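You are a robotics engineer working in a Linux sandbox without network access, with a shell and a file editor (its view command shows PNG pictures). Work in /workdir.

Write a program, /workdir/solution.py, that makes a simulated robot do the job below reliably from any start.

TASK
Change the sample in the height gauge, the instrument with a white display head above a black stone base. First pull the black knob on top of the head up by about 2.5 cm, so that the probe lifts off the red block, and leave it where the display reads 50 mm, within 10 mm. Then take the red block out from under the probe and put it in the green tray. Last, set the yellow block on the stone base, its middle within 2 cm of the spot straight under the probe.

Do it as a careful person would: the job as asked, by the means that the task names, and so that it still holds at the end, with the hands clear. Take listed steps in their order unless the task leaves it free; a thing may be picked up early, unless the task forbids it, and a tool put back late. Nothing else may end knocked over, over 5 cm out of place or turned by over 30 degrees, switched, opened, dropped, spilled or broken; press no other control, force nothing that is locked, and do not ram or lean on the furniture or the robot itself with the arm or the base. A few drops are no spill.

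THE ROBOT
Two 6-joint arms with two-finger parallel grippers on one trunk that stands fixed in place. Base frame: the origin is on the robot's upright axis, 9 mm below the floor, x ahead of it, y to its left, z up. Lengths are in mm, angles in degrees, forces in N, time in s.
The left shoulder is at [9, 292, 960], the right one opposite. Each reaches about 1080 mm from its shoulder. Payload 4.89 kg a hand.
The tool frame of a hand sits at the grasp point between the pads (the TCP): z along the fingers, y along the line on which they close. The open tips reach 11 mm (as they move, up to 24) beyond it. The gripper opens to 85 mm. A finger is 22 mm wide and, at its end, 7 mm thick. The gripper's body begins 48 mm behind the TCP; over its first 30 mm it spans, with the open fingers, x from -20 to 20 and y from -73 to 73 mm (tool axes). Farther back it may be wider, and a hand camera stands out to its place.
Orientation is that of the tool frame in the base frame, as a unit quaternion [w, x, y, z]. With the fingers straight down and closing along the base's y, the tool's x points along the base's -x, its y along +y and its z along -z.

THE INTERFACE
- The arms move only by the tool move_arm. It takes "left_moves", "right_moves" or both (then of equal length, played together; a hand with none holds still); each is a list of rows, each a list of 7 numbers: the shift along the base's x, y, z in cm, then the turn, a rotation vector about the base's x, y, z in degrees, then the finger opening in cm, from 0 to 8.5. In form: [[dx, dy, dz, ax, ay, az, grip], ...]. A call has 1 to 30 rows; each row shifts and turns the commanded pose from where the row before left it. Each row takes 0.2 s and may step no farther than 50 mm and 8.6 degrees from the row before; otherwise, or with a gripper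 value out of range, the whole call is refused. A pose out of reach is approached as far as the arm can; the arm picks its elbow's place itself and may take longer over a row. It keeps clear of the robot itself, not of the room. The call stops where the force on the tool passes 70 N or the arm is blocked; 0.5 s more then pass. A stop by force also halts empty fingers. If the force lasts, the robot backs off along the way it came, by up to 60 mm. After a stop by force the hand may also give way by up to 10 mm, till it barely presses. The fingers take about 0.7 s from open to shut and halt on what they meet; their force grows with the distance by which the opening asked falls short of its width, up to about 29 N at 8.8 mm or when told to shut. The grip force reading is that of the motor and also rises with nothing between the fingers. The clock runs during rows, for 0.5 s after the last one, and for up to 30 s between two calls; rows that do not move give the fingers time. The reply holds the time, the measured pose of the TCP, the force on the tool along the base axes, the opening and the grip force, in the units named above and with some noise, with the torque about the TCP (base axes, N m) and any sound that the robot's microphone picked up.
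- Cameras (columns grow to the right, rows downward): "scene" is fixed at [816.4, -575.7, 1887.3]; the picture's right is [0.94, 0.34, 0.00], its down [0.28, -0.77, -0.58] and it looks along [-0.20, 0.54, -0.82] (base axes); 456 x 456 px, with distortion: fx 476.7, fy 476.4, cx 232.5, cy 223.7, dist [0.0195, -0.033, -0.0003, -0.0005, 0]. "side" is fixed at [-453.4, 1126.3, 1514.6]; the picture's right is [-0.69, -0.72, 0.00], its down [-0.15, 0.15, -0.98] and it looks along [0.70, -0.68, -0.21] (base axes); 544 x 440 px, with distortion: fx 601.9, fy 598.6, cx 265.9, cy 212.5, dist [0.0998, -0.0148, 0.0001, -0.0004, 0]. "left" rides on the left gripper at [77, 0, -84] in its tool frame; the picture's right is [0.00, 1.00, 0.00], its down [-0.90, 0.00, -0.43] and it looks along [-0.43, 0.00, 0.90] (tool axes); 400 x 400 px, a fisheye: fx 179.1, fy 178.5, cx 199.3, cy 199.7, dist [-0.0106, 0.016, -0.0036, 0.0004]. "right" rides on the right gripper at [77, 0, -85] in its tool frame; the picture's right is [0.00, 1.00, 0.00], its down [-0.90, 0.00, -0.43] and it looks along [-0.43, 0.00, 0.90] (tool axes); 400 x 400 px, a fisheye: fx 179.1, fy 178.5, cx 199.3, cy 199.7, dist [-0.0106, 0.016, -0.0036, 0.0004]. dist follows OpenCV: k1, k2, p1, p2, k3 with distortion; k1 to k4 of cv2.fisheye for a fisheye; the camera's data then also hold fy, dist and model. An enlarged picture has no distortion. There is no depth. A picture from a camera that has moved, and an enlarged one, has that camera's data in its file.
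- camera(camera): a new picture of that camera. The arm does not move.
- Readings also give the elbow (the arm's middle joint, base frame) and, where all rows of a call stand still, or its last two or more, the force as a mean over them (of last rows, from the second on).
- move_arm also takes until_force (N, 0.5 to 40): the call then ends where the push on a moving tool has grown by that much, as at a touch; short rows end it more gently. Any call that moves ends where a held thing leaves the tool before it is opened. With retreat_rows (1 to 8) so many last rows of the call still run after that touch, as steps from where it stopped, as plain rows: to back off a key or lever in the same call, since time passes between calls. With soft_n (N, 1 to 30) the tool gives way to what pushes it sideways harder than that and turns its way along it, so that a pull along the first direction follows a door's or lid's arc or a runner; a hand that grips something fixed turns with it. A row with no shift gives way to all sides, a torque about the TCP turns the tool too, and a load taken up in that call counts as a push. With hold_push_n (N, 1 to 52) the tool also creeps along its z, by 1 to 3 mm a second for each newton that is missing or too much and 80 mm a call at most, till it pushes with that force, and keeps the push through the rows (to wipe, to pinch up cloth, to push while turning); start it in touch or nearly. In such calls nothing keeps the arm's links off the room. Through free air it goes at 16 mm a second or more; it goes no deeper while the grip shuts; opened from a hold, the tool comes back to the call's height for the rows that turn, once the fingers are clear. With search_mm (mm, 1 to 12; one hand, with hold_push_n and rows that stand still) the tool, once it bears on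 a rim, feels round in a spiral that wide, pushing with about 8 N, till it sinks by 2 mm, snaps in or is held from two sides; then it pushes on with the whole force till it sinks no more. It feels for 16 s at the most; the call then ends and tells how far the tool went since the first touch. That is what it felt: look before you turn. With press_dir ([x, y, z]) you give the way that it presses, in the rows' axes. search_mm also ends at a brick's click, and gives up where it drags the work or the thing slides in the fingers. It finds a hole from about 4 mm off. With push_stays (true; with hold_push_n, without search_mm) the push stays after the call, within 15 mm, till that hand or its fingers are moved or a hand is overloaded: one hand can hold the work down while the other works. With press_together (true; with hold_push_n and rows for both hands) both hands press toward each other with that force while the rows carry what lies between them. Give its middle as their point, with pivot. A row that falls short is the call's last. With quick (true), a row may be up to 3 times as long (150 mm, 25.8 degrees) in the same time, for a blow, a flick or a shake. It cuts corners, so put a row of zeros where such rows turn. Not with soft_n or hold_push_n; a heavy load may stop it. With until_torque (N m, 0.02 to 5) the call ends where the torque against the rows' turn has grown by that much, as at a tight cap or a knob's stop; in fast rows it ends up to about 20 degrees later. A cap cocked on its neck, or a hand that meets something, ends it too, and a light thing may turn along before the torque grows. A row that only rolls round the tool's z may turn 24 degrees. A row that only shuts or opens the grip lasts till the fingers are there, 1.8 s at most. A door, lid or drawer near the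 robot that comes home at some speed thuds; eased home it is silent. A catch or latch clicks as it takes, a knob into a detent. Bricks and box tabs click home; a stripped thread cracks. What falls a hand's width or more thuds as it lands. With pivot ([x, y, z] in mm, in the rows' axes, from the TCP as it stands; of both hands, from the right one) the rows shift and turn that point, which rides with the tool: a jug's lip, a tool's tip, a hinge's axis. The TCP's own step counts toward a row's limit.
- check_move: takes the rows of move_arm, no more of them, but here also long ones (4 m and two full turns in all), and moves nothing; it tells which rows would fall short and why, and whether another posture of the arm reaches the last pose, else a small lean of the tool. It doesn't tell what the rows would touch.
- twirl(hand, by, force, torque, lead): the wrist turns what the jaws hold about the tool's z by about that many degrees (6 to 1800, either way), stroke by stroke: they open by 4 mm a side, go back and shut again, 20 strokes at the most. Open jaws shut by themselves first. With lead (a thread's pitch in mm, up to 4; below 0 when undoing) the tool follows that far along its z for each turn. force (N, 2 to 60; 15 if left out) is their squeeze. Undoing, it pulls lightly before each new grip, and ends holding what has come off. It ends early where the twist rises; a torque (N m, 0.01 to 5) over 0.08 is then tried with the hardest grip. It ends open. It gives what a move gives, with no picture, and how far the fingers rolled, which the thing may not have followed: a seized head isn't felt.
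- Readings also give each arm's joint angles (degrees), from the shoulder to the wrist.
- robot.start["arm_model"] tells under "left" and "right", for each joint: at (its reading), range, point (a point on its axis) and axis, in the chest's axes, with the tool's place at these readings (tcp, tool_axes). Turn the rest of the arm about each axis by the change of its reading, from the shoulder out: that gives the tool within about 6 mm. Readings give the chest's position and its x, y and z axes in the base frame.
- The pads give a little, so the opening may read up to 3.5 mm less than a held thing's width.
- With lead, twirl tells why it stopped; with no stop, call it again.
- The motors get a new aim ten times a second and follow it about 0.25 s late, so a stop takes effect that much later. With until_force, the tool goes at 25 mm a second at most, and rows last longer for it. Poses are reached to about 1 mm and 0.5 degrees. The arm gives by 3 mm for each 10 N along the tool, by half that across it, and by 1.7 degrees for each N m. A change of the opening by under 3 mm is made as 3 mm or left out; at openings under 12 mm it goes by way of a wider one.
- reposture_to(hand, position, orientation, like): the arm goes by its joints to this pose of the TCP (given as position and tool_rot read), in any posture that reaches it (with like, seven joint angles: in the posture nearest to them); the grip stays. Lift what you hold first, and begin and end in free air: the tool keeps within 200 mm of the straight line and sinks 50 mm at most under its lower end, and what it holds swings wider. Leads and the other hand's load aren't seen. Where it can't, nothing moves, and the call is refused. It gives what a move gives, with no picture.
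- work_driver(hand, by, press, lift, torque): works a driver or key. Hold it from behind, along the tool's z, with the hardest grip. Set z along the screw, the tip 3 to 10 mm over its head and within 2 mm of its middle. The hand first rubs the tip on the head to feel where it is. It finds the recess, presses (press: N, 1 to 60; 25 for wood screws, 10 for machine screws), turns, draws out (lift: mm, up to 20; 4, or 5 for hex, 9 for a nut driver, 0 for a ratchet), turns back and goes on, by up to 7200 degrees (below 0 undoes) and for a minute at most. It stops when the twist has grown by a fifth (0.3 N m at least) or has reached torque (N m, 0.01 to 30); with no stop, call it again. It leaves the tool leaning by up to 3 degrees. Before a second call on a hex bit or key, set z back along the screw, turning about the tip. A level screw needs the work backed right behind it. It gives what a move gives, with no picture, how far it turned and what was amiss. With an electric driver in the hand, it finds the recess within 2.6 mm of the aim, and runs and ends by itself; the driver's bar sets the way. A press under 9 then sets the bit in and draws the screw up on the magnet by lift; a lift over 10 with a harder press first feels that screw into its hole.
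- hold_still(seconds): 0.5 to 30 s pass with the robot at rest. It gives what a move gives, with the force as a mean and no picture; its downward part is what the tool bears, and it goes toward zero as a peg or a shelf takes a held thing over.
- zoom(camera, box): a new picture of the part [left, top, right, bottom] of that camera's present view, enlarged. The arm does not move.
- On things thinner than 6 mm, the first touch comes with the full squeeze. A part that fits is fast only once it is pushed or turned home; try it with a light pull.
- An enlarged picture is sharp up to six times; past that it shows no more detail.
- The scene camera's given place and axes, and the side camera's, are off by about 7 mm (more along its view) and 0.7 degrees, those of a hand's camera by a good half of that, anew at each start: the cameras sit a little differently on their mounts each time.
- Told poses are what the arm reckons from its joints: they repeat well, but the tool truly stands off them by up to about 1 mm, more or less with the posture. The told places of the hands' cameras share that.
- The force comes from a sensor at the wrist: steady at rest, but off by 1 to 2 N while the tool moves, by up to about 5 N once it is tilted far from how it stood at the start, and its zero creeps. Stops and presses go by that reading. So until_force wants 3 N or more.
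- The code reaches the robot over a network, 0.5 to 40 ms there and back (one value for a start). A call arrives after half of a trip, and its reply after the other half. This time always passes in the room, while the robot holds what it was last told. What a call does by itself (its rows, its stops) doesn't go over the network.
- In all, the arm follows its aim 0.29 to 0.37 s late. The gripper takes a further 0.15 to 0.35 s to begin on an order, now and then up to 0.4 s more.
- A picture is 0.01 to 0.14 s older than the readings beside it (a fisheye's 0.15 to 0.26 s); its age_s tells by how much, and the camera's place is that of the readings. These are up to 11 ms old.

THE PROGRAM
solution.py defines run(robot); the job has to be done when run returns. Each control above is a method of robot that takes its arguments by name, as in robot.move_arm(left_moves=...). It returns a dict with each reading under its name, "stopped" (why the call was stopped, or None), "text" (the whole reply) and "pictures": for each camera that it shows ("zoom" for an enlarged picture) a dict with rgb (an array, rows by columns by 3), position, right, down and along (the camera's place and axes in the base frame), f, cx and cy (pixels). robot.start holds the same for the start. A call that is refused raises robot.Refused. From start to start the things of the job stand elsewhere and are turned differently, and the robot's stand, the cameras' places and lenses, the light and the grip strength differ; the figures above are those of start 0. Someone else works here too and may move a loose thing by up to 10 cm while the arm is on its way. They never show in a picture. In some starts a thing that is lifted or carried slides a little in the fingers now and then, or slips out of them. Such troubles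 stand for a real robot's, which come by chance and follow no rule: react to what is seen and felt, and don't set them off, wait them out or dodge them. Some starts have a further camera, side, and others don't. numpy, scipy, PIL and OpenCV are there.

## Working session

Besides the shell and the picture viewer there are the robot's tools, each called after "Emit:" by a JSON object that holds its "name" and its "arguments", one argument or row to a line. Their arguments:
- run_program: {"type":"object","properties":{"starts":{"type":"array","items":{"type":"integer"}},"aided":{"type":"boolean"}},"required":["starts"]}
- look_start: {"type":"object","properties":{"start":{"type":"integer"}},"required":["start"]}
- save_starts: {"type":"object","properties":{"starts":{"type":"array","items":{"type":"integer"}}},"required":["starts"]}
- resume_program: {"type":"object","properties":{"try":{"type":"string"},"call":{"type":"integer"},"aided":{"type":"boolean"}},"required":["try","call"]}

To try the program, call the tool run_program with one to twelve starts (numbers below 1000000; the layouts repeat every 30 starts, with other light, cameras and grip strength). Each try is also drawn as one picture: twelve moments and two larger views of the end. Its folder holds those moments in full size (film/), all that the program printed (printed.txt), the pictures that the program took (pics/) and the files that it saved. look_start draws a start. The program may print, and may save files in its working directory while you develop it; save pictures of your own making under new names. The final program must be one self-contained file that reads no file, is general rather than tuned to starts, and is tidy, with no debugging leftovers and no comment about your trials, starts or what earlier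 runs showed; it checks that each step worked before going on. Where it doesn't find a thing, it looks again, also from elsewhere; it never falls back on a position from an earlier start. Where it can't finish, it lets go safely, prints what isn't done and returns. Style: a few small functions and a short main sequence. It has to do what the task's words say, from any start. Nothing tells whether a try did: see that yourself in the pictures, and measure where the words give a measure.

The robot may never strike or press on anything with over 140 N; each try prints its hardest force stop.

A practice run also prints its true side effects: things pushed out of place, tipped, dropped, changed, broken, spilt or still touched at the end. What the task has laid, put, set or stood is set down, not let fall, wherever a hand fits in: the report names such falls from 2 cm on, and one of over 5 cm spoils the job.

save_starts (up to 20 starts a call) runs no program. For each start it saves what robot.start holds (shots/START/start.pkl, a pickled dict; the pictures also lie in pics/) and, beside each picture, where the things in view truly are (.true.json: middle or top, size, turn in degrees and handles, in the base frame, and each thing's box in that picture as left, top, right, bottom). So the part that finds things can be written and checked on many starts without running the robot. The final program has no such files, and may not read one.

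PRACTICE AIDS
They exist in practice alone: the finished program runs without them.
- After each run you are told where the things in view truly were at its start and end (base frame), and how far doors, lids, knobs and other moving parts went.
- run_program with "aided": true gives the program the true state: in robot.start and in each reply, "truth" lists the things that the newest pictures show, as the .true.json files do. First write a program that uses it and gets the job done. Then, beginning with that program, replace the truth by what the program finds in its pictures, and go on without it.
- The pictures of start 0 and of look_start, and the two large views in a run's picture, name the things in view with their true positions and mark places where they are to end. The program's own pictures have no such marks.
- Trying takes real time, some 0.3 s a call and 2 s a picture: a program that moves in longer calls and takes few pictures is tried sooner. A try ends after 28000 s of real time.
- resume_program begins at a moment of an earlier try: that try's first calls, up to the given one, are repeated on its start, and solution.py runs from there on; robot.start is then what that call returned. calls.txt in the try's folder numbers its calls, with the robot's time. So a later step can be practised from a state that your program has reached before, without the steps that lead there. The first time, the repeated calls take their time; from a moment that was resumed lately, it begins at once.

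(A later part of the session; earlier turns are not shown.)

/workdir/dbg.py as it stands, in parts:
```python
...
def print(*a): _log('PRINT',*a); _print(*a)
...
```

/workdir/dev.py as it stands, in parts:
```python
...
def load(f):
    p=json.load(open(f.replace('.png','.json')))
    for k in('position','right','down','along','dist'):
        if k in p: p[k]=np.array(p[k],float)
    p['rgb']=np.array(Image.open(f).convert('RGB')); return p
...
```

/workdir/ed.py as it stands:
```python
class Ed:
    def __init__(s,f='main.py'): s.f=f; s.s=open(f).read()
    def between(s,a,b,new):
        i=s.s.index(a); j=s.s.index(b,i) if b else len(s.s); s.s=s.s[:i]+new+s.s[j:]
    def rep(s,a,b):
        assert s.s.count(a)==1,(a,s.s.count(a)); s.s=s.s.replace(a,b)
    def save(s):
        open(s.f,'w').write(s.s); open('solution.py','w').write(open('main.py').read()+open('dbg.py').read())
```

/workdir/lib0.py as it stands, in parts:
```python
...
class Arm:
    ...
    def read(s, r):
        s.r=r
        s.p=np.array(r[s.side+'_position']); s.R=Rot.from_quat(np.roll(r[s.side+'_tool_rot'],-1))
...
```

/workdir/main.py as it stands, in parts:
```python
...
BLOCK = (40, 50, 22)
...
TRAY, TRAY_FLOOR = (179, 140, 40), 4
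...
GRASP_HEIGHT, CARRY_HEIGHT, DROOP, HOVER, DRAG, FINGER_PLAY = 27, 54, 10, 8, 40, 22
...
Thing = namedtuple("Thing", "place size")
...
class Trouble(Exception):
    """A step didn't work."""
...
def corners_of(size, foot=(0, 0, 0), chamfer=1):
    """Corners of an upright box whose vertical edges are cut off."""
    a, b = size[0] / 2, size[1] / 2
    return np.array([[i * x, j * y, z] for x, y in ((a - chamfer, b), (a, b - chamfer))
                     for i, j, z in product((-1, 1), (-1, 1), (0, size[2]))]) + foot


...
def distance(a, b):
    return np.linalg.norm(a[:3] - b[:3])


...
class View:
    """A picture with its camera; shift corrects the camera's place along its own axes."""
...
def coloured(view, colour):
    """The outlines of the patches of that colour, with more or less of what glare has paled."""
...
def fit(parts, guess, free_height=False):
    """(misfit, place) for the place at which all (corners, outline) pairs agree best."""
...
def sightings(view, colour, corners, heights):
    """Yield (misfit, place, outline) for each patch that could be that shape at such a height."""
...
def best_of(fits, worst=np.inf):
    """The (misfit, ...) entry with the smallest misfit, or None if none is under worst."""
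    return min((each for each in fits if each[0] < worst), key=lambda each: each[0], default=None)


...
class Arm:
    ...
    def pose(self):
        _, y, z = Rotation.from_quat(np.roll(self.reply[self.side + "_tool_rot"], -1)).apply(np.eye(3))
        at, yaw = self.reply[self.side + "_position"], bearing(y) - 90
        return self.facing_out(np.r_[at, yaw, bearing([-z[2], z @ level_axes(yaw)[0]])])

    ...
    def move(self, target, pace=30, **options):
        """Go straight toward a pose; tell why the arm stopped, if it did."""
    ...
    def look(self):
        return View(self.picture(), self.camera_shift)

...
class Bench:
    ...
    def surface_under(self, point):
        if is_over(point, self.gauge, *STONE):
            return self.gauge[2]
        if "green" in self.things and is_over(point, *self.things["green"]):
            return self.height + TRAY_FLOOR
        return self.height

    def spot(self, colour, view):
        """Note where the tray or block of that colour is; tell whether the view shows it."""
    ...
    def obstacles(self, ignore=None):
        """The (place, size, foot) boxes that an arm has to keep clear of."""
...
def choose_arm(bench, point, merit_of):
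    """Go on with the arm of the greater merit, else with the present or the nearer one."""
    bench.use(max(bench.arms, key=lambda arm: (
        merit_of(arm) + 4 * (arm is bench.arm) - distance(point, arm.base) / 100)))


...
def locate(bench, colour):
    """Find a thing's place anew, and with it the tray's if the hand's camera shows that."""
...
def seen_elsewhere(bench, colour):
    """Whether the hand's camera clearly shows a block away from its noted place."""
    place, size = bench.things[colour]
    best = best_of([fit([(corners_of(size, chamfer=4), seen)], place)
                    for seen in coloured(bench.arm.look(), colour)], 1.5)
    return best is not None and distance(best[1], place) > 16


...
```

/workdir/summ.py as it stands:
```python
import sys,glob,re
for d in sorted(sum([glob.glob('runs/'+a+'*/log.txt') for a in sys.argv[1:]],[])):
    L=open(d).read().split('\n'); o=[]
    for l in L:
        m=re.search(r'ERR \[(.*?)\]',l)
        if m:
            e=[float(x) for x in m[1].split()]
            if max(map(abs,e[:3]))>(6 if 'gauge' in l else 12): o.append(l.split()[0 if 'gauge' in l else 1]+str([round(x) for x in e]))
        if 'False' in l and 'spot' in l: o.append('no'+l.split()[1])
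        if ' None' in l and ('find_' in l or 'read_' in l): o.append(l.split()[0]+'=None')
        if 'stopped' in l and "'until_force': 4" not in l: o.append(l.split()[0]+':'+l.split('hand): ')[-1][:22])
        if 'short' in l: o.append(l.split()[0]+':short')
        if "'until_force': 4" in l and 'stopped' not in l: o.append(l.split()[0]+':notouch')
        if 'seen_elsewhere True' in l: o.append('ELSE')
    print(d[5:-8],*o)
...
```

Emit:
{"name": "run_program", "arguments": {
  "starts": [33,34,38,39,40,41,42,43,44,45,46,47],
  "aided": true
}}

```text
start 33: the program ran to its end; ended at 170 s after 112 calls; force stops 0; side effects: none; picture: runs/024_start33/film.png
truly, at the start (base frame, mm): height gauge probe middle [844.0, 42.0, 1064.0], slid to 46.4 (shut 0.0, open 70.0); test block middle [844.0, 42.0, 896.0], turned -93.0 degrees; finished parts tray middle [961.0, -275.0, 870.0], turned 152.0 degrees; marked drilling block middle [759.0, -170.0, 861.0], turned 179.0 degrees; height gauge anvil top [844.0, 42.0, 885.0], turned -93.0 degrees
truly, at the end (base frame, mm): height gauge probe middle [844.0, 42.0, 1089.0], slid to 20.8 (shut 0.0, open 70.0); test block middle [968.0, -259.0, 865.0], turned -20.0 degrees; finished parts tray middle [961.0, -275.0, 870.0], turned 152.0 degrees; marked drilling block middle [846.0, 42.0, 896.0], turned 177.0 degrees; height gauge anvil top [844.0, 42.0, 885.0], turned -93.0 degrees
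truly, parts that move: height gauge probe slides from 0 (shut) to 70 (open) mm: 46.4 at the start, 20.7 to 46.5 on the way, 20.8 at the end; height gauge zero button slides from 0 (shut) to 3 (open) mm: -0 at the start, -0 to -0 on the way, -0 at the end; test bars drawer slides from 0 (shut) to 340 (open) mm: 0 at the start, 0 to 0 on the way, 0 at the end; bend tester lever turns from 0 (shut) to 70 (open) degrees: -0 at the start, -0 to -0 on the way, -0 at the end; bench vice jaw slides from 0 (shut) to 45 (open) mm: 0 at the start, 0 to 0 on the way, 0 at the end; nozzles drawer slides from 0 (shut) to 340 (open) mm: 0 at the start, 0 to 0 on the way, 0 at the end; bench vice handle turns from 0 (shut) to 360 (open) degrees: 0 at the start, 0 to 0 on the way, 0 at the end
The sample is changed.

start 34: the program ran to its end; ended at 166 s after 112 calls; force stops 0; side effects: none; picture: runs/024_start34/film.png
truly, at the start (base frame, mm): height gauge probe middle [699.0, 889.0, 1055.0], slid to 46.4 (shut 0.0, open 70.0); test block middle [699.0, 889.0, 887.0], turned -87.0 degrees; finished parts tray middle [986.0, 581.0, 861.0], turned 127.0 degrees; marked drilling block middle [610.0, 604.0, 852.0], turned 59.0 degrees; height gauge anvil top [699.0, 889.0, 876.0], turned -87.0 degrees; bench vice handle middle [520.0, 300.0, 886.0], turned to 0.0 degrees (shut 0.0, open 360.0)
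truly, at the end (base frame, mm): height gauge probe middle [699.0, 889.0, 1080.0], slid to 20.8 (shut 0.0, open 70.0); test block middle [1002.0, 594.0, 856.0], turned -49.0 degrees; finished parts tray middle [986.0, 581.0, 861.0], turned 127.0 degrees; marked drilling block middle [698.0, 888.0, 887.0], turned 91.0 degrees; height gauge anvil top [699.0, 889.0, 876.0], turned -87.0 degrees; bench vice handle middle [520.0, 300.0, 886.0], turned to 0.0 degrees (shut 0.0, open 360.0)
truly, parts that move: height gauge probe slides from 0 (shut) to 70 (open) mm: 46.4 at the start, 20.7 to 46.5 on the way, 20.8 at the end; bench vice handle turns from 0 (shut) to 360 (open) degrees: 0 at the start, 0 to 0 on the way, 0 at the end; bench vice jaw slides from 0 (shut) to 45 (open) mm: 0 at the start, 0 to 0 on the way, 0 at the end; bend tester lever turns from 0 (shut) to 70 (open) degrees: -0 at the start, -0 to -0 on the way, -0 at the end; test bars drawer slides from 0 (shut) to 340 (open) mm: 0 at the start, 0 to 0 on the way, 0 at the end; bend tester ram slides from 0 (shut) to 50 (open) mm: -0 at the start, -0 to -0 on the way, -0 at the end; height gauge zero button slides from 0 (shut) to 3 (open) mm: -0 at the start, -0 to -0 on the way, -0 at the end; bend tester zero button slides from 0 (shut) to 3 (open) mm: -0 at the start, -0 to -0 on the way, -0 at the end
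The sample is changed.

start 38: the program ran to its end; ended at 192 s after 128 calls; force stops 0; side effects: sample block tipped; picture: runs/024_start38/film.png
truly, at the start (base frame, mm): height gauge probe middle [1025.0, -310.0, 1068.0], slid to 46.4 (shut 0.0, open 70.0); test block middle [1025.0, -310.0, 901.0], turned -134.0 degrees; finished parts tray middle [997.0, -618.0, 875.0], turned -138.0 degrees; marked drilling block middle [785.0, -413.0, 866.0], turned -66.0 degrees; height gauge anvil top [1025.0, -310.0, 890.0], turned -134.0 degrees; bench vice handle middle [479.0, -565.0, 899.0], turned to 0.0 degrees (shut 0.0, open 360.0); bench vice jaw middle [588.0, -671.0, 936.0], slid to 0.0 (shut 0.0, open 45.0)
truly, at the end (base frame, mm): height gauge probe middle [1025.0, -310.0, 1093.0], slid to 21.8 (shut 0.0, open 70.0); test block middle [1003.0, -625.0, 879.0], turned -134.0 degrees; finished parts tray middle [997.0, -618.0, 875.0], turned -138.0 degrees; marked drilling block middle [1026.0, -310.0, 901.0], turned -44.0 degrees; height gauge anvil top [1025.0, -310.0, 890.0], turned -134.0 degrees; bench vice handle middle [479.0, -565.0, 899.0], turned to 0.0 degrees (shut 0.0, open 360.0); bench vice jaw middle [588.0, -671.0, 936.0], slid to 0.0 (shut 0.0, open 45.0)
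truly, parts that move: height gauge probe slides from 0 (shut) to 70 (open) mm: 46.4 at the start, 21.7 to 46.6 on the way, 21.8 at the end; bench vice handle turns from 0 (shut) to 360 (open) degrees: 0 at the start, 0 to 0 on the way, 0 at the end; bench vice jaw slides from 0 (shut) to 45 (open) mm: 0 at the start, 0 to 0 on the way, 0 at the end; height gauge zero button slides from 0 (shut) to 3 (open) mm: -0 at the start, -0 to -0 on the way, -0 at the end; bend tester lever turns from 0 (shut) to 70 (open) degrees: -0 at the start, -0 to -0 on the way, -0 at the end; test bars drawer slides from 0 (shut) to 340 (open) mm: 0 at the start, 0 to 0 on the way, 0 at the end; bend tester zero button slides from 0 (shut) to 3 (open) mm: -0 at the start, -0 to -0 on the way, -0 at the end; bend tester ram slides from 0 (shut) to 50 (open) mm: -0 at the start, -0 to -0 on the way, -0 at the end
Trying again: the block slipped out of the fingers
The sample is changed.

start 39: the program ran to its end; ended at 219 s after 141 calls; force stops 0; side effects: none; picture: runs/024_start39/film.png
truly, at the start (base frame, mm): height gauge probe middle [789.0, 211.0, 1074.0], slid to 46.4 (shut 0.0, open 70.0); test block middle [789.0, 211.0, 906.0], turned -84.0 degrees; finished parts tray middle [1052.0, -82.0, 880.0], turned 81.0 degrees; marked drilling block middle [700.0, 75.0, 871.0], turned 138.0 degrees; height gauge anvil top [789.0, 211.0, 895.0], turned -84.0 degrees
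truly, at the end (base frame, mm): height gauge probe middle [789.0, 211.0, 1098.0], slid to 21.8 (shut 0.0, open 70.0); test block middle [1057.0, -81.0, 875.0], turned -176.0 degrees; finished parts tray middle [1052.0, -82.0, 880.0], turned 81.0 degrees; marked drilling block middle [789.0, 208.0, 906.0], turned 96.0 degrees; height gauge anvil top [789.0, 211.0, 895.0], turned -84.0 degrees
truly, parts that move: height gauge probe slides from 0 (shut) to 70 (open) mm: 46.4 at the start, 21.5 to 46.6 on the way, 21.8 at the end; bend tester lever turns from 0 (shut) to 70 (open) degrees: -0 at the start, -0 to -0 on the way, -0 at the end; test bars drawer slides from 0 (shut) to 340 (open) mm: 0 at the start, 0 to 0 on the way, 0 at the end; bend tester zero button slides from 0 (shut) to 3 (open) mm: -0 at the start, -0 to -0 on the way, -0 at the end; height gauge zero button slides from 0 (shut) to 3 (open) mm: -0 at the start, -0 to -0 on the way, -0 at the end; bend tester ram slides from 0 (shut) to 50 (open) mm: -0 at the start, -0 to -0 on the way, -0 at the end; bench vice jaw slides from 0 (shut) to 45 (open) mm: 0 at the start, 0 to 0 on the way, 0 at the end; nozzles drawer slides from 0 (shut) to 340 (open) mm: 0 at the start, 0 to 0 on the way, 0 at the end
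Trying again: the red block wasn't between the fingers
The sample is changed.

start 40: the program ran to its end; ended at 167 s after 111 calls; force stops 0; side effects: none; picture: runs/024_start40/film.png
truly, at the start (base frame, mm): height gauge probe middle [855.0, 162.0, 1061.0], slid to 46.4 (shut 0.0, open 70.0); test block middle [855.0, 162.0, 893.0], turned -87.0 degrees; finished parts tray middle [920.0, -199.0, 867.0], turned -22.0 degrees; marked drilling block middle [779.0, -41.0, 858.0], turned 135.0 degrees; height gauge anvil top [855.0, 162.0, 882.0], turned -87.0 degrees
truly, at the end (base frame, mm): height gauge probe middle [855.0, 162.0, 1087.0], slid to 20.3 (shut 0.0, open 70.0); test block middle [927.0, -179.0, 862.0], turned -14.0 degrees; finished parts tray middle [920.0, -199.0, 867.0], turned -22.0 degrees; marked drilling block middle [854.0, 164.0, 893.0], turned 94.0 degrees; height gauge anvil top [855.0, 162.0, 882.0], turned -87.0 degrees
truly, parts that move: height gauge probe slides from 0 (shut) to 70 (open) mm: 46.4 at the start, 20.2 to 46.4 on the way, 20.3 at the end; height gauge zero button slides from 0 (shut) to 3 (open) mm: -0 at the start, -0 to -0 on the way, -0 at the end; bend tester lever turns from 0 (shut) to 70 (open) degrees: -0 at the start, -0 to -0 on the way, -0 at the end; bend tester zero button slides from 0 (shut) to 3 (open) mm: -0 at the start, -0 to -0 on the way, -0 at the end; test bars drawer slides from 0 (shut) to 340 (open) mm: 0 at the start, 0 to 0 on the way, 0 at the end; bend tester ram slides from 0 (shut) to 50 (open) mm: -0 at the start, -0 to -0 on the way, -0 at the end; bench vice jaw slides from 0 (shut) to 45 (open) mm: 0 at the start, 0 to 0 on the way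, 0 at the end; nozzles drawer slides from 0 (shut) to 340 (open) mm: 0 at the start, 0 to 0 on the way, 0 at the end
The sample is changed.

start 41: the program ran to its end; ended at 346 s after 197 calls; force stops 0; side effects: none; picture: runs/024_start41/film.png
truly, at the start (base frame, mm): height gauge probe middle [647.0, 604.0, 1064.0], slid to 46.4 (shut 0.0, open 70.0); test block middle [647.0, 604.0, 896.0], turned -52.0 degrees; finished parts tray middle [1024.0, 411.0, 870.0], turned 178.0 degrees; marked drilling block middle [570.0, 512.0, 861.0], turned -103.0 degrees; height gauge anvil top [647.0, 604.0, 885.0], turned -52.0 degrees; height gauge zero button middle [626.0, 587.0, 1046.0], slid to -0.0 (shut 0.0, open 3.0)
truly, at the end (base frame, mm): height gauge probe middle [647.0, 604.0, 1090.0], slid to 20.7 (shut 0.0, open 70.0); test block middle [1028.0, 429.0, 865.0], turned -59.0 degrees; finished parts tray middle [1024.0, 411.0, 870.0], turned 178.0 degrees; marked drilling block middle [648.0, 605.0, 896.0], turned -38.0 degrees; height gauge anvil top [647.0, 604.0, 885.0], turned -52.0 degrees; height gauge zero button middle [626.0, 587.0, 1046.0], slid to -0.0 (shut 0.0, open 3.0)
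truly, parts that move: height gauge probe slides from 0 (shut) to 70 (open) mm: 46.4 at the start, 20.6 to 46.5 on the way, 20.7 at the end; height gauge zero button slides from 0 (shut) to 3 (open) mm: -0 at the start, -0 to -0 on the way, -0 at the end; test bars drawer slides from 0 (shut) to 340 (open) mm: 0 at the start, 0 to 0 on the way, 0 at the end; bench vice jaw slides from 0 (shut) to 45 (open) mm: 0 at the start, 0 to 0 on the way, 0 at the end; bench vice handle turns from 0 (shut) to 360 (open) degrees: 0 at the start, 0 to 0 on the way, 0 at the end; nozzles drawer slides from 0 (shut) to 340 (open) mm: 0 at the start, 0 to 0 on the way, 0 at the end
Trying again: the red block wasn't between the fingers
Trying again: the block slipped out of the fingers
Trying again: the red block wasn't between the fingers
Trying again: the red block wasn't between the fingers
Trying again: the red block wasn't between the fingers
Trying again: the block slipped out of the fingers
The sample is changed.

start 42: the program ran to its end; ended at 224 s after 140 calls; force stops 0; side effects: none; picture: runs/024_start42/film.png
truly, at the start (base frame, mm): height gauge probe middle [846.0, 102.0, 1056.0], slid to 46.4 (shut 0.0, open 70.0); test block middle [846.0, 102.0, 888.0], turned -85.0 degrees; finished parts tray middle [937.0, -227.0, 862.0], turned 128.0 degrees; marked drilling block middle [721.0, -115.0, 853.0], turned 155.0 degrees; height gauge anvil top [846.0, 102.0, 877.0], turned -85.0 degrees
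truly, at the end (base frame, mm): height gauge probe middle [846.0, 102.0, 1080.0], slid to 22.0 (shut 0.0, open 70.0); test block middle [940.0, -222.0, 857.0], turned -138.0 degrees; finished parts tray middle [937.0, -227.0, 862.0], turned 128.0 degrees; marked drilling block middle [847.0, 103.0, 888.0], turned 96.0 degrees; height gauge anvil top [846.0, 102.0, 877.0], turned -85.0 degrees
truly, parts that move: height gauge probe slides from 0 (shut) to 70 (open) mm: 46.4 at the start, 21.7 to 46.4 on the way, 22 at the end; bend tester lever turns from 0 (shut) to 70 (open) degrees: -0 at the start, -0 to -0 on the way, -0 at the end; test bars drawer slides from 0 (shut) to 340 (open) mm: 0 at the start, 0 to 0 on the way, 0 at the end; bend tester zero button slides from 0 (shut) to 3 (open) mm: -0 at the start, -0 to -0 on the way, -0 at the end; height gauge zero button slides from 0 (shut) to 3 (open) mm: -0 at the start, -0 to -0 on the way, -0 at the end; bend tester ram slides from 0 (shut) to 50 (open) mm: -0 at the start, -0 to -0 on the way, -0 at the end; bench vice jaw slides from 0 (shut) to 45 (open) mm: 0 at the start, 0 to 0 on the way, 0 at the end; nozzles drawer slides from 0 (shut) to 340 (open) mm: 0 at the start, 0 to 0 on the way, 0 at the end
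Trying again: the red block wasn't between the fingers
The sample is changed.

start 43: the program ran to its end; ended at 185 s after 116 calls; force stops 0; side effects: none; picture: runs/024_start43/film.png
truly, at the start (base frame, mm): height gauge probe middle [737.0, 290.0, 1069.0], slid to 46.4 (shut 0.0, open 70.0); test block middle [737.0, 290.0, 901.0], turned -86.0 degrees; finished parts tray middle [857.0, 82.0, 875.0], turned 16.0 degrees; marked drilling block middle [596.0, 184.0, 866.0], turned 70.0 degrees; height gauge anvil top [737.0, 290.0, 890.0], turned -86.0 degrees; height gauge zero button middle [709.0, 287.0, 1051.0], slid to -0.0 (shut 0.0, open 3.0)
truly, at the end (base frame, mm): height gauge probe middle [737.0, 290.0, 1094.0], slid to 21.1 (shut 0.0, open 70.0); test block middle [853.0, 102.0, 870.0], turned 3.0 degrees; finished parts tray middle [857.0, 82.0, 875.0], turned 16.0 degrees; marked drilling block middle [739.0, 288.0, 901.0], turned 94.0 degrees; height gauge anvil top [737.0, 290.0, 890.0], turned -86.0 degrees; height gauge zero button middle [709.0, 287.0, 1051.0], slid to -0.0 (shut 0.0, open 3.0)
truly, parts that move: height gauge probe slides from 0 (shut) to 70 (open) mm: 46.4 at the start, 21 to 46.4 on the way, 21.1 at the end; height gauge zero button slides from 0 (shut) to 3 (open) mm: -0 at the start, -0 to -0 on the way, -0 at the end; bench vice jaw slides from 0 (shut) to 45 (open) mm: 0 at the start, 0 to 0 on the way, 0 at the end; test bars drawer slides from 0 (shut) to 340 (open) mm: 0 at the start, 0 to 0 on the way, 0 at the end; bench vice handle turns from 0 (shut) to 360 (open) degrees: 0 at the start, 0 to 0 on the way, 0 at the end; nozzles drawer slides from 0 (shut) to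 340 (open) mm: 0 at the start, 0 to 0 on the way, 0 at the end
The sample is changed.

start 44: the program ran to its end; ended at 186 s after 118 calls; force stops 0; side effects: none; picture: runs/024_start44/film.png
truly, at the start (base frame, mm): height gauge probe middle [592.0, -621.0, 1065.0], slid to 46.4 (shut 0.0, open 70.0); test block middle [592.0, -621.0, 897.0], turned -134.0 degrees; finished parts tray middle [545.0, -1019.0, 871.0], turned 89.0 degrees; marked drilling block middle [462.0, -691.0, 862.0], turned 48.0 degrees; height gauge anvil top [592.0, -621.0, 886.0], turned -134.0 degrees
truly, at the end (base frame, mm): height gauge probe middle [592.0, -621.0, 1089.0], slid to 21.7 (shut 0.0, open 70.0); test block middle [549.0, -1019.0, 866.0], turned -96.0 degrees; finished parts tray middle [545.0, -1019.0, 871.0], turned 89.0 degrees; marked drilling block middle [593.0, -619.0, 897.0], turned -44.0 degrees; height gauge anvil top [592.0, -621.0, 886.0], turned -134.0 degrees
truly, parts that move: height gauge probe slides from 0 (shut) to 70 (open) mm: 46.4 at the start, 21.6 to 46.5 on the way, 21.7 at the end; height gauge zero button slides from 0 (shut) to 3 (open) mm: -0 at the start, -0 to -0 on the way, -0 at the end; bend tester lever turns from 0 (shut) to 70 (open) degrees: -0 at the start, -0 to -0 on the way, -0 at the end; test bars drawer slides from 0 (shut) to 340 (open) mm: 0 at the start, 0 to 0 on the way, 0 at the end; bend tester zero button slides from 0 (shut) to 3 (open) mm: -0 at the start, -0 to -0 on the way, -0 at the end; bend tester ram slides from 0 (shut) to 50 (open) mm: -0 at the start, -0 to -0 on the way, -0 at the end; bench vice jaw slides from 0 (shut) to 45 (open) mm: 0 at the start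, 0 to 0 on the way, 0 at the end; nozzles drawer slides from 0 (shut) to 340 (open) mm: 0 at the start, 0 to 0 on the way, 0 at the end
The sample is changed.

start 45: the program ran to its end; ended at 216 s after 136 calls; force stops 0; side effects: none; picture: runs/024_start45/film.png
truly, at the start (base frame, mm): height gauge probe middle [809.0, -16.0, 1069.0], slid to 46.4 (shut 0.0, open 70.0); test block middle [809.0, -16.0, 901.0], turned -94.0 degrees; finished parts tray middle [1003.0, -428.0, 875.0], turned -152.0 degrees; marked drilling block middle [673.0, -216.0, 866.0], turned 172.0 degrees; height gauge anvil top [809.0, -16.0, 890.0], turned -94.0 degrees
truly, at the end (base frame, mm): height gauge probe middle [809.0, -16.0, 1095.0], slid to 20.6 (shut 0.0, open 70.0); test block middle [999.0, -411.0, 870.0], turned -120.0 degrees; finished parts tray middle [1003.0, -428.0, 875.0], turned -152.0 degrees; marked drilling block middle [809.0, -20.0, 901.0], turned 176.0 degrees; height gauge anvil top [809.0, -16.0, 890.0], turned -94.0 degrees
truly, parts that move: height gauge probe slides from 0 (shut) to 70 (open) mm: 46.4 at the start, 20.5 to 46.5 on the way, 20.6 at the end; bend tester lever turns from 0 (shut) to 70 (open) degrees: -0 at the start, -0 to -0 on the way, -0 at the end; test bars drawer slides from 0 (shut) to 340 (open) mm: 0 at the start, 0 to 0 on the way, 0 at the end; bend tester zero button slides from 0 (shut) to 3 (open) mm: -0 at the start, -0 to -0 on the way, -0 at the end; bend tester ram slides from 0 (shut) to 50 (open) mm: -0 at the start, -0 to -0 on the way, -0 at the end; height gauge zero button slides from 0 (shut) to 3 (open) mm: -0 at the start, -0 to -0 on the way, -0 at the end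; bench vice jaw slides from 0 (shut) to 45 (open) mm: 0 at the start, 0 to 0 on the way, 0 at the end; nozzles drawer slides from 0 (shut) to 340 (open) mm: 0 at the start, 0 to 0 on the way, 0 at the end
Trying again: the block slipped out of the fingers
Trying again: something was in the way of the block
The sample is changed.

start 46: the program ran to its end; ended at 203 s after 131 calls; force stops 0; side effects: none; picture: runs/024_start46/film.png
truly, at the start (base frame, mm): height gauge probe middle [906.0, -84.0, 1056.0], slid to 46.4 (shut 0.0, open 70.0); test block middle [906.0, -84.0, 888.0], turned -97.0 degrees; finished parts tray middle [998.0, -333.0, 862.0], turned 54.0 degrees; marked drilling block middle [763.0, -303.0, 853.0], turned 96.0 degrees; height gauge anvil top [906.0, -84.0, 877.0], turned -97.0 degrees
truly, at the end (base frame, mm): height gauge probe middle [906.0, -84.0, 1081.0], slid to 21.0 (shut 0.0, open 70.0); test block middle [1015.0, -344.0, 857.0], turned 139.0 degrees; finished parts tray middle [998.0, -333.0, 862.0], turned 54.0 degrees; marked drilling block middle [905.0, -84.0, 888.0], turned 83.0 degrees; height gauge anvil top [906.0, -84.0, 877.0], turned -97.0 degrees
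truly, parts that move: height gauge probe slides from 0 (shut) to 70 (open) mm: 46.4 at the start, 20.9 to 46.5 on the way, 21 at the end; bend tester lever turns from 0 (shut) to 70 (open) degrees: -0 at the start, -0 to -0 on the way, -0 at the end; bend tester zero button slides from 0 (shut) to 3 (open) mm: -0 at the start, -0 to -0 on the way, -0 at the end; height gauge zero button slides from 0 (shut) to 3 (open) mm: -0 at the start, -0 to -0 on the way, -0 at the end; test bars drawer slides from 0 (shut) to 340 (open) mm: 0 at the start, 0 to 0 on the way, 0 at the end; bench vice jaw slides from 0 (shut) to 45 (open) mm: 0 at the start, 0 to 0 on the way, 0 at the end; nozzles drawer slides from 0 (shut) to 340 (open) mm: 0 at the start, 0 to 0 on the way, 0 at the end; bench vice handle turns from 0 (shut) to 360 (open) degrees: 0 at the start, 0 to 0 on the way, 0 at the end
Trying again: the red block wasn't between the fingers
The sample is changed.

start 47: the program ran to its end; ended at 168 s after 111 calls; force stops 0; side effects: none; picture: runs/024_start47/film.png
truly, at the start (base frame, mm): height gauge probe middle [912.0, 213.0, 1066.0], slid to 46.4 (shut 0.0, open 70.0); test block middle [912.0, 213.0, 898.0], turned -89.0 degrees; finished parts tray middle [986.0, -101.0, 872.0], turned 167.0 degrees; marked drilling block middle [822.0, 2.0, 863.0], turned -151.0 degrees; height gauge anvil top [912.0, 213.0, 887.0], turned -89.0 degrees
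truly, at the end (base frame, mm): height gauge probe middle [912.0, 213.0, 1092.0], slid to 20.5 (shut 0.0, open 70.0); test block middle [966.0, -97.0, 867.0], turned -105.0 degrees; finished parts tray middle [986.0, -101.0, 872.0], turned 167.0 degrees; marked drilling block middle [909.0, 212.0, 898.0], turned -89.0 degrees; height gauge anvil top [912.0, 213.0, 887.0], turned -89.0 degrees
truly, parts that move: height gauge probe slides from 0 (shut) to 70 (open) mm: 46.4 at the start, 20.4 to 46.5 on the way, 20.5 at the end; height gauge zero button slides from 0 (shut) to 3 (open) mm: -0 at the start, -0 to -0 on the way, -0 at the end; test bars drawer slides from 0 (shut) to 340 (open) mm: 0 at the start, 0 to 0 on the way, 0 at the end; bench vice jaw slides from 0 (shut) to 45 (open) mm: 0 at the start, 0 to 0 on the way, 0 at the end; nozzles drawer slides from 0 (shut) to 340 (open) mm: 0 at the start, 0 to 0 on the way, 0 at the end; bench vice handle turns from 0 (shut) to 360 (open) degrees: 0 at the start, 0 to 0 on the way, 0 at the end
The sample is changed.
```

```bash
cd /workdir && cat >> summ.py <<'E'
    F=[(max(abs(float(x)) for x in m[2].split(',')),m[1]) for m in (re.match(r'(#\d+) .* F \[(.*?)\]',l) for l in L) if m]
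    if max(F)[0]>7: print('    FORCE',[f for f in F if f[0]>7])
E
python3 summ.py 024 | sed 's/ nogreen//g'
```

```text
024_start33
024_start34 noyellow
024_start38 #70:the held thing left th noyellow yellow[0, 16, 0, 3] red[6, -17, 0, 59]
024_start39 nored #79:the force on the tool  noyellow
024_start40 green[2, -33, 1, 1]
024_start41 #64:the force on the tool  #80:the held thing left th #134:the held thing left th noyellow noyellow
024_start42 ELSE nored #80:the force on the tool 
024_start43
024_start44 noyellow yellow[14, -8, 2, -4]
024_start45 noyellow yellow[13, -21, 0, 1] #73:the held thing left th #93:the force on the tool  red[15, -21, 0, -68]
    FORCE [(7.6, '#51')]
024_start46 noyellow yellow[7, -38, 0, 89]
024_start47 noyellow
```

```bash
cd /workdir && cat > show.py <<'E'
import sys,re
L=open(f'runs/{sys.argv[1]}/log.txt').read().split('\n'); a,b=map(int,sys.argv[2:4]); n=0; lastplan={}
for l in L:
    m=re.match(r'#(\d+)',l)
    if m: n=int(m[1])
    if a<=n<=b and 'green' not in l and not ('plan_' in l and (len(sys.argv)<5 or not re.search(sys.argv[4],l))):
        l=re.sub(r't=\S+ |elb \S+|; the commanded.*|\(\w+ hand\)| \d+\.\ds$|the force on the tool changed by as much as was asked','',l); l=re.sub(r'(\d\d)\.\d',r'\1',l).replace("'until_force': ",'uf').replace(', ',' ')
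        if l not in lastplan: print(re.sub(' +',' ',l))
        if 'plan_' in l: lastplan[l]=1
E
python3 show.py 024_start38 66 76; echo; python3 show.py 024_start41 56 150 "grasp left|drag left"
```

```text
#66 right 7r [1016 -300 917] F [-0.1 -0.1 2.4] o 50 
 ~ test [1026 -310 901] -134 [890 912]
#67 right 2r [1009 -293 926] F [0.0 -0.2 -0.4] o 50 
 ~ test [1018 -303 910] -134 [899 921]
#68 right 7r [973 -258 937] F [0.4 -0.9 -0.9] o 50 
 ~ test [983 -268 921] -134 [909 932]
#69 right 11r [928 -458 945] F [-0.1 0.0 -0.7] o 50 
 ~ test [938 -467 929] -132 [918 940]
#70 right 9r [953 -514 946] F [-0.1 0.4 0.1] o 27 stopped in row 4 : the held thing left the tool
 ~ test [961 -499 875] -133 [855 895]
PRINT Trying again: the block slipped out of the fingers
#73 camera right
 spot red True [ 972 -506. 855 -46] (40 50 22) ERR [11 -7. 0.4 -3.1]
#74 right 2r [985 -520 985] F [-0.7 0.2 -0.3] o 0.0 
#76 camera right
 spot red True [ 967 -504 855 -42. ] (40 50 22) ERR [ 6.1 -5.7 0.4 1. ]

#57 camera left
 spot red True [648 605 886 39] (40 50 22) ERR [1.3 1.4 1.1 1.6]
 plan_grasp left -3.6 [640 599. 913 39 46. ]
 plan_drag left -38 [606 631 922 37 69. ]
#58 left 1r [587 554 1116] F [0.5 0.0 0.7] o 85 
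#60 camera left
 spot red True [647 605 886 37] (40 50 22) ERR [ 0.8 1.1 1.1 -0.1]
 plan_grasp left -3.1 [639 598 913 37 46. ]
 plan_drag left -37 [606 631 922 37 69. ]
#61 left 7r [587 554 1116] F [1.0 0.0 0.3] o 72 
#62 left 3r [535 572 1035] F [0.8 -0.3 1.1] o 72 
#63 left 4r [606 572 954] F [1.1 0.2 0.9] o 72 
 ~ test [622 620 896] -53 [885 907]
#64 left 2r {uf6} [629 591 926] F [1.7 -0.1 1.3] o 72 stopped in row 2 : 
 ~ test [623 622 896] -53 [885 907]
#65 left 7r [629 591 926] F [1.9 0.0 3.2] o 72 
#66 left 3r {uf10} [589 560 973] F [1.1 0.1 0.0] o 72 
 ~ test [622 621 896] -53 [885 907]
PRINT Trying again: the red block wasn't between the fingers
#68 camera left
 spot red True [620 620 886 36. ] (40 50 22) ERR [-1.2 -0.6 1.1 -1. ]
 plan_grasp left -6.3 [612 614 913 36. 46. ]
 plan_drag left -24 [599. 661 923 19 55. ]
#69 left 5r [556 572 1116] F [1.3 -0.1 -0.1] o 72 
#71 camera left
 spot red True [623 622 886 38] (40 50 22) ERR [1.2 1.3 1.1 1.1]
 plan_grasp left -7.1 [615 616 913 38 46. ]
 plan_drag left -24 [601 663 923 19 55. ]
#72 left 7r [556 572 1116] F [0.9 -0.1 0.0] o 72 
#73 left 5r [581 589 955] F [1.2 -0.1 0.3] o 72 
#74 left 3r {uf6} [615 616 913] F [0.7 -0.2 0.6] o 72 
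#76 camera left
 seen_elsewhere False
#77 left 7r [615 615 912] F [0.7 -0.1 0.8] o 50 
 ~ test [623 621 896] -53 [885 907]
#78 left 2r [606 609 923] F [1.1 -0.2 0.2] o 50 
 ~ test [614 615 906] -53 [895 917]
#79 left 7r [568 578 932] F [1.0 0.1 0.1] o 50 
 ~ test [576 584 916] -52 [905 927]
#80 left 17r [781 472 938] F [0.4 0.1 0.6] o 19 stopped in row 13 : the held thing left the tool
 ~ test [754 497 870] -60 [850 890]
PRINT Trying again: the block slipped out of the fingers
#83 camera left
 spot red True [752 496 851 29] (22 50 40) ERR [-1.8 -0.3 1.1 -0.1]
 plan_grasp left -9.6 [744 492 878 29 40. ]
 plan_drag left -23 [750 450 906 6.3 55. ]
#84 left 2r [769 506 981] F [0.7 -0.3 0.2] o 0.0 
#86 camera left
 spot red True [762. 503 851 30. ] (40 50 22) ERR [8. 6.3 1.1 0. ]
 plan_grasp left -6.4 [767. 494 878 120. 46. ]
 plan_drag left -26 [763 457 888 6.8 45. ]
#87 left 7r [769 506 980] F [0.8 -0.4 0.2] o 61 
#88 left 19r [788 457 920] F [1.6 1.6 1.3] o 61 
#89 left 3r {uf6} [767 494 877] F [1.4 1.6 1.6] o 61 
#91 camera left
 seen_elsewhere False
#92 left 7r [767 494 877] F [1.7 1.7 1.7] o 22 
 ~ test [762 503 870] -60 [850 890]
#93 left 7r [767 494 877] F [1.6 1.7 1.6] o 62 
#94 left 2r {uf10} [780 473 927] F [1.8 2.0 1.1] o 62 
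PRINT Trying again: the red block wasn't between the fingers
#96 camera left
 spot red True [760 506. 851 210] (22 50 40) ERR [-1.1 3. 1.1 0.1]
 plan_grasp left -11 [753 501 878 30 40. ]
 plan_drag left -23 [759 459 906 7. 55. ]
#97 left 19r [778 515 981] F [0.7 0.1 0.7] o 62 
#99 camera left
 spot red True [770. 508 851 29] (40 50 22) ERR [ 8. 5.4 1.1 -0.3]
 plan_grasp left -6.4 [775. 499 878 119 46. ]
 plan_drag left -26 [771 462 888 7.1 45. ]
#100 left 7r [778 515 981] F [0.6 -0.1 0.6] o 62 
#101 left 9r [786 488 950] F [1.5 1.1 0.8] o 62 
#102 left 9r [796 462 919] F [1.5 0.9 1.1] o 62 
#103 left 2r {uf6} [774 499 878] F [1.4 1.9 1.3] o 62 
#105 camera left
 seen_elsewhere False
#106 left 7r [774 499 878] F [1.4 1.9 1.3] o 22 
 ~ test [770 508 870] -61 [850 890]
#107 left 7r [774 499 878] F [1.3 1.6 1.4] o 61 
#108 left 3r {uf10} [799 455 925] F [1.5 2.0 0.7] o 61 
PRINT Trying again: the red block wasn't between the fingers
#110 camera left
 spot red True [768 511 851 30] (22 50 40) ERR [-1.2 3.2 1.1 1.4]
 plan_grasp left -10 [761. 506 878 30 40. ]
 plan_drag left -23 [768. 464 906 7.3 55. ]
#111 left 18r [785 522 982] F [0.5 -0.2 -0.1] o 61 
#113 camera left
 spot red True [778 513. 851 29] (40 50 22) ERR [8.2 5. 1.1 0.8]
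 plan_grasp left -6.4 [783 504 878 119 46. ]
 plan_drag left -26 [780 466 888 7.4 45. ]
#114 left 7r [785 522 982] F [0.6 0.0 -0.1] o 61 
#115 left 18r [803 466 918] F [1.4 1.2 1.1] o 61 
#116 left 2r {uf6} [783 504 878] F [1.4 1.4 1.2] o 61 
#118 camera left
 seen_elsewhere False
#119 left 7r [783 504 878] F [1.2 1.3 1.2] o 22 
 ~ test [778 513 871] -60 [850 891]
#120 left 7r [783 504 878] F [1.4 1.6 1.2] o 61 
 ~ test [778 513 870] -60 [850 890]
#121 left 3r {uf10} [808 460 927] F [1.7 2.2 0.1] o 61 
PRINT Trying again: the red block wasn't between the fingers
#123 camera left
 spot red True [776 517. 851 32] (22 50 40) ERR [-1.3 4. 1.1 2.1]
 plan_grasp left -9.3 [770 511 878 42 46. ]
 plan_drag left -23 [776 470 906 7.7 55. ]
#124 left 20r [794 524 981] F [0.8 -0.5 0.4] o 61 
#126 camera left
 spot red True [786 517 851 31] (40 50 22) ERR [8.9 4.3 1.1 1.5]
 plan_grasp left -3.9 [778 512. 878 31 46. ]
 plan_drag left -26 [789. 471 888 7.6 45. ]
#127 left 7r [794 524 981] F [0.5 -0.6 0.2] o 72 
#128 left 3r [741 489 919] F [0.9 -0.2 0.6] o 72 
#129 left 3r {uf6} [778 511 878] F [0.9 -0.3 0.9] o 72 
#131 camera left
 seen_elsewhere False
#132 left 7r [778 511 878] F [0.9 -0.3 0.8] o 50 
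 ~ test [780 512 870] -60 [850 890]
#133 left 7r [778 511 931] F [1.1 0.1 0.1] o 50 
 ~ test [780 512 924] -60 [904 944]
#134 left 7r [829 397 939] F [0.4 0.3 0.4] o 38 stopped in row 7 : the held thing left the tool
 ~ test [758 367 861] -90 [850 872]
PRINT Trying again: the block slipped out of the fingers
#137 camera left
 spot red True [757 367 851 0.4] (40 50 22) ERR [-0.7 0.6 1.1 0.4]
 plan_grasp left -2.0 [747 367 878 0.4 46. ]
 plan_drag left -26 [749 322. 888 -4.3 45. ]
#138 left 4r [803 382 960] F [0.4 -0.5 0.1] o 0.0 
#139 left 4r [777 367 980] F [0.6 -0.3 -0.1] o 0.0 
#141 camera left
 spot red True [757 368 851 -0.2] (40 50 22) ERR [-0.4 1.1 1.1 -0.2]
 plan_grasp left -2.0 [747 368 878 -0.2 46. ]
 plan_drag left -26 [750 322 888 -4.3 45. ]
#142 left 7r [777 367 980] F [0.5 -0.6 -0.2] o 72 
#143 left 3r [703 368 920] F [0.6 -0.8 0.6] o 72 
#144 left 3r {uf6} [748 368 878] F [0.4 -0.5 0.2] o 72 
#146 camera left
 seen_elsewhere False
#147 left 7r [748 368 878] F [0.3 -0.3 0.4] o 50 
#148 left 7r [747 368 931] F [-0.2 -1.1 -0.5] o 50 
 ~ test [757 368 915] -90 [904 927]
#149 left 7r [860 423 974] F [0.6 -0.4 0.2] o 50 
 ~ test [866 426 955] -60 [940 969]
#150 left 9r [1020 422 947] F [0.1 -0.3 0.2] o 50 
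 ~ test [1025 425 927] -60 [913 942]
```

```bash
cd /workdir && python3 show.py 024_start45 68 104 "tray right|grasp right"; python3 show.py 024_start45 49 54
```

```text
#69 camera right
 seen_elsewhere False
#70 right 7r [797 -18 916] F [1.0 4.5 5.5] o 50 
 ~ test [808 -19 901] -97 [890 912]
#71 right 2r [786 -16 926] F [0.6 3.7 2.2] o 50 
 ~ test [798 -17 911] -97 [900 923]
#72 right 7r [738 -10 934] F [0.1 4.0 2.0] o 50 
 ~ test [749 -12 920] -96 [908 931]
 plan_tray right -3.6 [1003 -438 885 -61 46. ]
#73 right 8r [800 -155 940] F [0.8 4.3 2.6] o 39 stopped in row 8 : the held thing left the tool
 ~ test [805 -148 866] -129 [855 877]
PRINT Trying again: the block slipped out of the fingers
#76 camera right
 spot red True [ 804 -148 854 -39] (40 50 22) ERR [-0.9 -0.4 -0.5 -0.6]
 plan_grasp right -9.6 [ 800 -155 881 60 46. ]
#77 right 19r [814 -130 984] F [-2.4 1.1 -0.7] o 0.0 
#79 camera right
 spot red True [ 804 -148 854 -39] (40 50 22) ERR [-0.4 -0.8 -0.5 -0.3]
#80 right 7r [814 -130 984] F [-2.5 1.5 -0.9] o 69 
#81 right 2r [796 -162 953] F [-1.8 1.5 -0.3] o 69 
#82 right 2r [779 -192 923] F [-2.1 1.6 0.0] o 69 
#83 right 2r {uf6} [800 -156 881] F [-2.5 1.3 -0.2] o 69 
#85 camera right
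 seen_elsewhere False
#86 right 7r [800 -156 881] F [-2.2 1.1 2.2] o 40 
 ~ test [807 -144 866] -119 [855 877]
#87 right 7r [800 -155 935] F [-2.2 1.6 -1.3] o 40 
 ~ test [808 -144 920] -119 [909 931]
#88 right 25r [1003 -437 945] F [1.9 2.4 2.4] o 40 
 ~ test [1010 -450 917] 118 [904 930]
#90 camera right
 plan_tray right -3.6 [1006 -435 885 -61 46. ]
#91 right 1r [1005 -436 940] F [1.5 2.6 2.9] o 40 
 ~ test [1012 -449 911] 118 [898 924]
#92 right 1r [1006 -436 936] F [2.2 2.7 2.9] o 40 
 ~ test [1014 -448 907] 119 [894 921]
#93 right 11r {uf6} [1006 -435 898] F [2.2 2.2 3.7] o 40 stopped in row 11 : 
 ~ test [1014 -448 870] 119 [859 881]
#94 right 4r [1006 -436 935] F [1.9 2.9 1.5] o 40 
 ~ test [1013 -449 908] 119 [897 919]
PRINT Trying again: something was in the way of the block
 plan_tray right -15 [ 992 -422 885 60 33. ]
#95 right 25r [990 -424 952] F [-0.9 0.1 -0.9] o 40 
 ~ test [995 -418 923] -120 [907 940]
 ~ test [995 -418 924] -120 [907 940]
#97 camera right
 plan_tray right -15 [ 993 -418 885 60 33. ]
#98 right 1r [993 -418 942] F [-1.0 0.4 -0.2] o 40 
 ~ test [998 -413 914] -120 [897 930]
#99 right 11r {uf6} [993 -419 902] F [-2.1 -0.3 4.8] o 40 
 ~ test [998 -412 873] -120 [859 888]
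#100 right 22r {uf4} [993 -419 898] F [-1.3 0.9 0.6] o 40 stopped in row 7 : 
 ~ test [999 -411 870] -120 [859 881]
#101 right 7r [993 -419 898] F [-1.3 0.8 -0.3] o 61 
#102 right 3r {uf10} [974 -452 957] F [-1.5 1.0 -0.2] o 61 
#103 right 2r [974 -451 1016] F [-0.7 1.1 -1.1] o 61 
#49 right 3r {uf8} [801 -18 1134] F [-0.7 4.7 3.0] o 85 
#50 right 7r {'soft_n': 3} [801 -15 1133] F [-0.8 6.7 3.2] o 22 
#51 right 9r [801 -16 1160] F [-1.3 7.6 0.7] o 22 
#52 right 7r [801 -16 1160] F [0.3 4.6 2.0] o 85 
#53 right 2r {uf10} [776 -15 1210] F [0.2 4.5 2.8] o 85 
#54 right 4r [746 -37 1165] F [-0.2 3.8 2.0] o 85 
```

```bash
cd /workdir && grep -n "seen_elsewhere\|BLOCK_ON_EDGE" main.py dbg.py summ.py | cut -c1-140; python3 - <<'E'
from ed import Ed
e=Ed()
e.rep('''BLOCK_ON_EDGE = [(22, 50, 40), (22, 40, 50)]
''','''STANCES = [BLOCK, (22, 50, 40), (22, 40, 50)]
''')
e.between('''    def spot(self, colour, view):''','''    def obstacles(''','''    def spot(self, colour, view):
        """Note how the tray or block of that colour lies; tell whether the view shows it."""
        sizes, chamfer, heights = [TRAY], 10, [self.height]
        if colour != "green":
            sizes, chamfer, heights = STANCES, 4, [self.height, self.height + TRAY_FLOOR, self.gauge[2]]
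        likely_size = self.things[colour].size if colour in self.things else sizes[0]
        found = []
        for size in sizes:
            for misfit, place, _ in sightings(view, colour, corners_of(size, chamfer=chamfer), heights):
                floating = size != TRAY and place[2] != self.surface_under(place)
                if distance(place, self.gauge) < 750:
                    found.append((misfit + 3 * floating + doubt(size, likely_size), Thing(place, size)))
        best = best_of(found, 4)
        if best:
            self.things[colour] = best[1]
        return best is not None

''')
e.rep('''def crossings(views''','''def doubt(size, likely_size):
    """How much better a block's stance has to fit if it isn't the likely one."""
    return 0 if size == likely_size else 0.3 if size == BLOCK else 0.9


def crossings(views''')
e.between('def seen_elsewhere(','# ---------------------------------------------------------------- handling','''def differs(thing, other):
    return thing.size != other.size or distance(thing.place, other.place) > 16


def seen_otherwise(bench, colour):
    """Whether a low, close view clearly shows a block in another place or stance; note that."""
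    noted, found = bench.things[colour], []
    for seen, size, turn in product(coloured(bench.arm.look(), colour), STANCES, (0, 90)):
        if seen.extents.mean() > 0.07:
            misfit, place = fit([(corners_of(size, chamfer=4), seen)], noted.place + (0, 0, 0, turn))
            if misfit < 1.5:
                found.append((misfit + doubt(size, noted.size), Thing(place, size)))
    if found and differs(best_of(found)[1], noted):
        bench.things[colour] = best_of(found)[1]
    return bench.things[colour] is not noted


''')
e.rep('''    expected, name = bench.things[colour].place, f"the {colour} block"
    choose_arm(bench, expected, merit_of)''','''    expected, name = bench.things[colour], f"the {colour} block"
    choose_arm(bench, expected.place, merit_of)''')
e.rep('''    if distance(locate(bench, colour), expected) > 15:
        return
''','''    locate(bench, colour)
    if differs(bench.things[colour], expected):
        return
''')
e.rep('''    if arm.move(pose, until_force=6):
        arm.hindered_at.append(pose)
    elif not seen_elsewhere(bench, colour):
''','''    if seen_otherwise(bench, colour):
        raise Trouble(f"the {colour} block doesn't lie as it seemed to")
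    if arm.move(pose, until_force=6):
        arm.hindered_at.append(pose)
    elif not seen_otherwise(bench, colour):
''')
e.rep("if arm.pose[2] > hovering[2] + 4:","if arm.pose[2] > hovering[2] + DROOP:")
e.save()
E
sed -i 's/seen_elsewhere/seen_otherwise/' dbg.py summ.py
cat > ev_low.py <<'E'
import pickle,sys,glob,time
from main import *
from multiprocessing import Pool
np.set_printoptions(precision=0,suppress=True,linewidth=250)
N={'red':'test block','yellow':'marked drilling block'}
class O: pass
def one(d):
    out=[]
    for p in pickle.load(open(d,'rb')):
        if p['kind']=='zoom' or p['cam']=='scene' or p['pose'] is None or p['held']: continue
        for c in N:
            if c in p['things'] and distance(p['things'][c][0],p['pose'])<95:
                b=O(); b.arm=O(); v=View(p['pic'],p['shift']); b.arm.look=lambda:v; n=Thing(*p['things'][c]); b.things={c:n}
                t=p['T'][N[c]]; tp=np.r_[t['centre'][:2],t['foot_top_z'][0]]; h=np.ptp(t['foot_top_z'])
                t0=time.process_time(); r=seen_otherwise(b,c); t0=time.process_time()-t0
                ms=[min([fit([(corners_of(s,chamfer=4),o)],n.place+(0,0,0,k))[0] for o in coloured(v,c) if o.extents.mean()>.07 for k in(0,90)],default=99) for s in STANCES]
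                want=abs(h-n.size[2])>5 or distance(tp,n.place)>16
                out.append((r or want or ms[0]>1.3 or min(ms[1:])<ms[0]+.2,f"{d[5:-10]} #{p['n']} {c} want {want} got {r} off {distance(tp,n.place):.0f} h {h:.0f} -> {b.things[c].size[2]} err {distance(tp,b.things[c].place):.0f} "+' '.join(f'{m:.1f}' for m in ms)+f' {t0:.1f}s'))
    return out
R=sum(Pool(2).map(one,sorted(sum([glob.glob('runs/'+a+'*/views.pkl') for a in sys.argv[1:]],[]))),[])
print(len(R)); print('\n'.join(s for f,s in R if f))
E
OMP_NUM_THREADS=1 python3 ev_low.py 015 021 022 024
```

```text
main.py:23:BLOCK_ON_EDGE = [(22, 50, 40), (22, 40, 50)]
main.py:516:            sizes, chamfer = [BLOCK, *BLOCK_ON_EDGE], 4
main.py:518:        best = best_of([(misfit + (size in BLOCK_ON_EDGE)
main.py:853:def seen_elsewhere(bench, colour):
main.py:910:    elif not seen_elsewhere(bench, colour):
dbg.py:41:for _n in('find_bench','find_gauge','find_vice','camera_shift','read_display','seen_elsewhere'):
summ.py:14:        if 'seen_elsewhere True' in l: o.append('ELSE')
88
015_start15 #78 red want False got False off 2 h 22 -> 22 err 2 1.3 7.2 11.0 0.1s
015_start15 #110 yellow want False got False off 1 h 22 -> 22 err 1 1.7 8.0 11.4 0.1s
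015_start18 #127 yellow want False got False off 1 h 22 -> 22 err 1 99.0 99.0 99.0 0.0s
015_start4 #114 yellow want False got False off 0 h 22 -> 22 err 0 99.0 99.0 99.0 0.0s
021_start24 #67 red want True got False off 59 h 22 -> 22 err 59 1.7 6.8 10.2 0.1s
021_start27 #82 red want True got True off 57 h 22 -> 22 err 16 1.3 7.0 9.9 0.1s
021_start28 #119 yellow want False got False off 1 h 22 -> 22 err 1 99.0 99.0 99.0 0.0s
021_start29 #94 yellow want False got False off 2 h 22 -> 22 err 2 99.0 99.0 99.0 0.0s
022_start30 #90 yellow want False got False off 3 h 22 -> 22 err 3 99.0 99.0 99.0 0.0s
022_start31 #95 yellow want False got False off 1 h 22 -> 22 err 1 99.0 99.0 99.0 0.0s
022_start33 #95 yellow want True got False off 54 h 22 -> 22 err 54 1.8 7.5 10.8 0.1s
022_start48 #92 yellow want False got False off 1 h 22 -> 22 err 1 99.0 99.0 99.0 0.0s
022_start48 #107 yellow want False got False off 1 h 22 -> 22 err 1 99.0 99.0 99.0 0.0s
024_start38 #82 red want True got True off 8 h 40 -> 40 err 2 4.6 1.3 4.7 0.1s
024_start39 #65 red want True got False off 34 h 22 -> 22 err 34 1.9 7.8 11.2 0.1s
024_start41 #91 red want True got True off 10 h 40 -> 40 err 9 5.7 0.9 4.7 0.1s
024_start41 #96 red want True got True off 1 h 40 -> 40 err 3 5.2 0.4 1.9 0.1s
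024_start41 #105 red want True got True off 10 h 40 -> 40 err 8 6.8 1.0 4.8 0.1s
024_start41 #118 red want True got True off 10 h 40 -> 40 err 1 4.6 1.1 4.9 0.1s
024_start41 #131 red want True got True off 10 h 40 -> 40 err 2 5.5 1.0 4.5 0.1s
024_start42 #66 red want True got True off 42 h 22 -> 22 err 15 0.7 6.6 9.9 0.1s
024_start44 #65 red want False got False off 3 h 22 -> 22 err 3 1.3 7.7 11.3 0.1s
024_start44 #97 yellow want False got False off 2 h 22 -> 22 err 2 1.7 8.2 11.8 0.1s
024_start46 #66 red want True got False off 67 h 22 -> 22 err 67 2.3 7.6 10.9 0.1s
```

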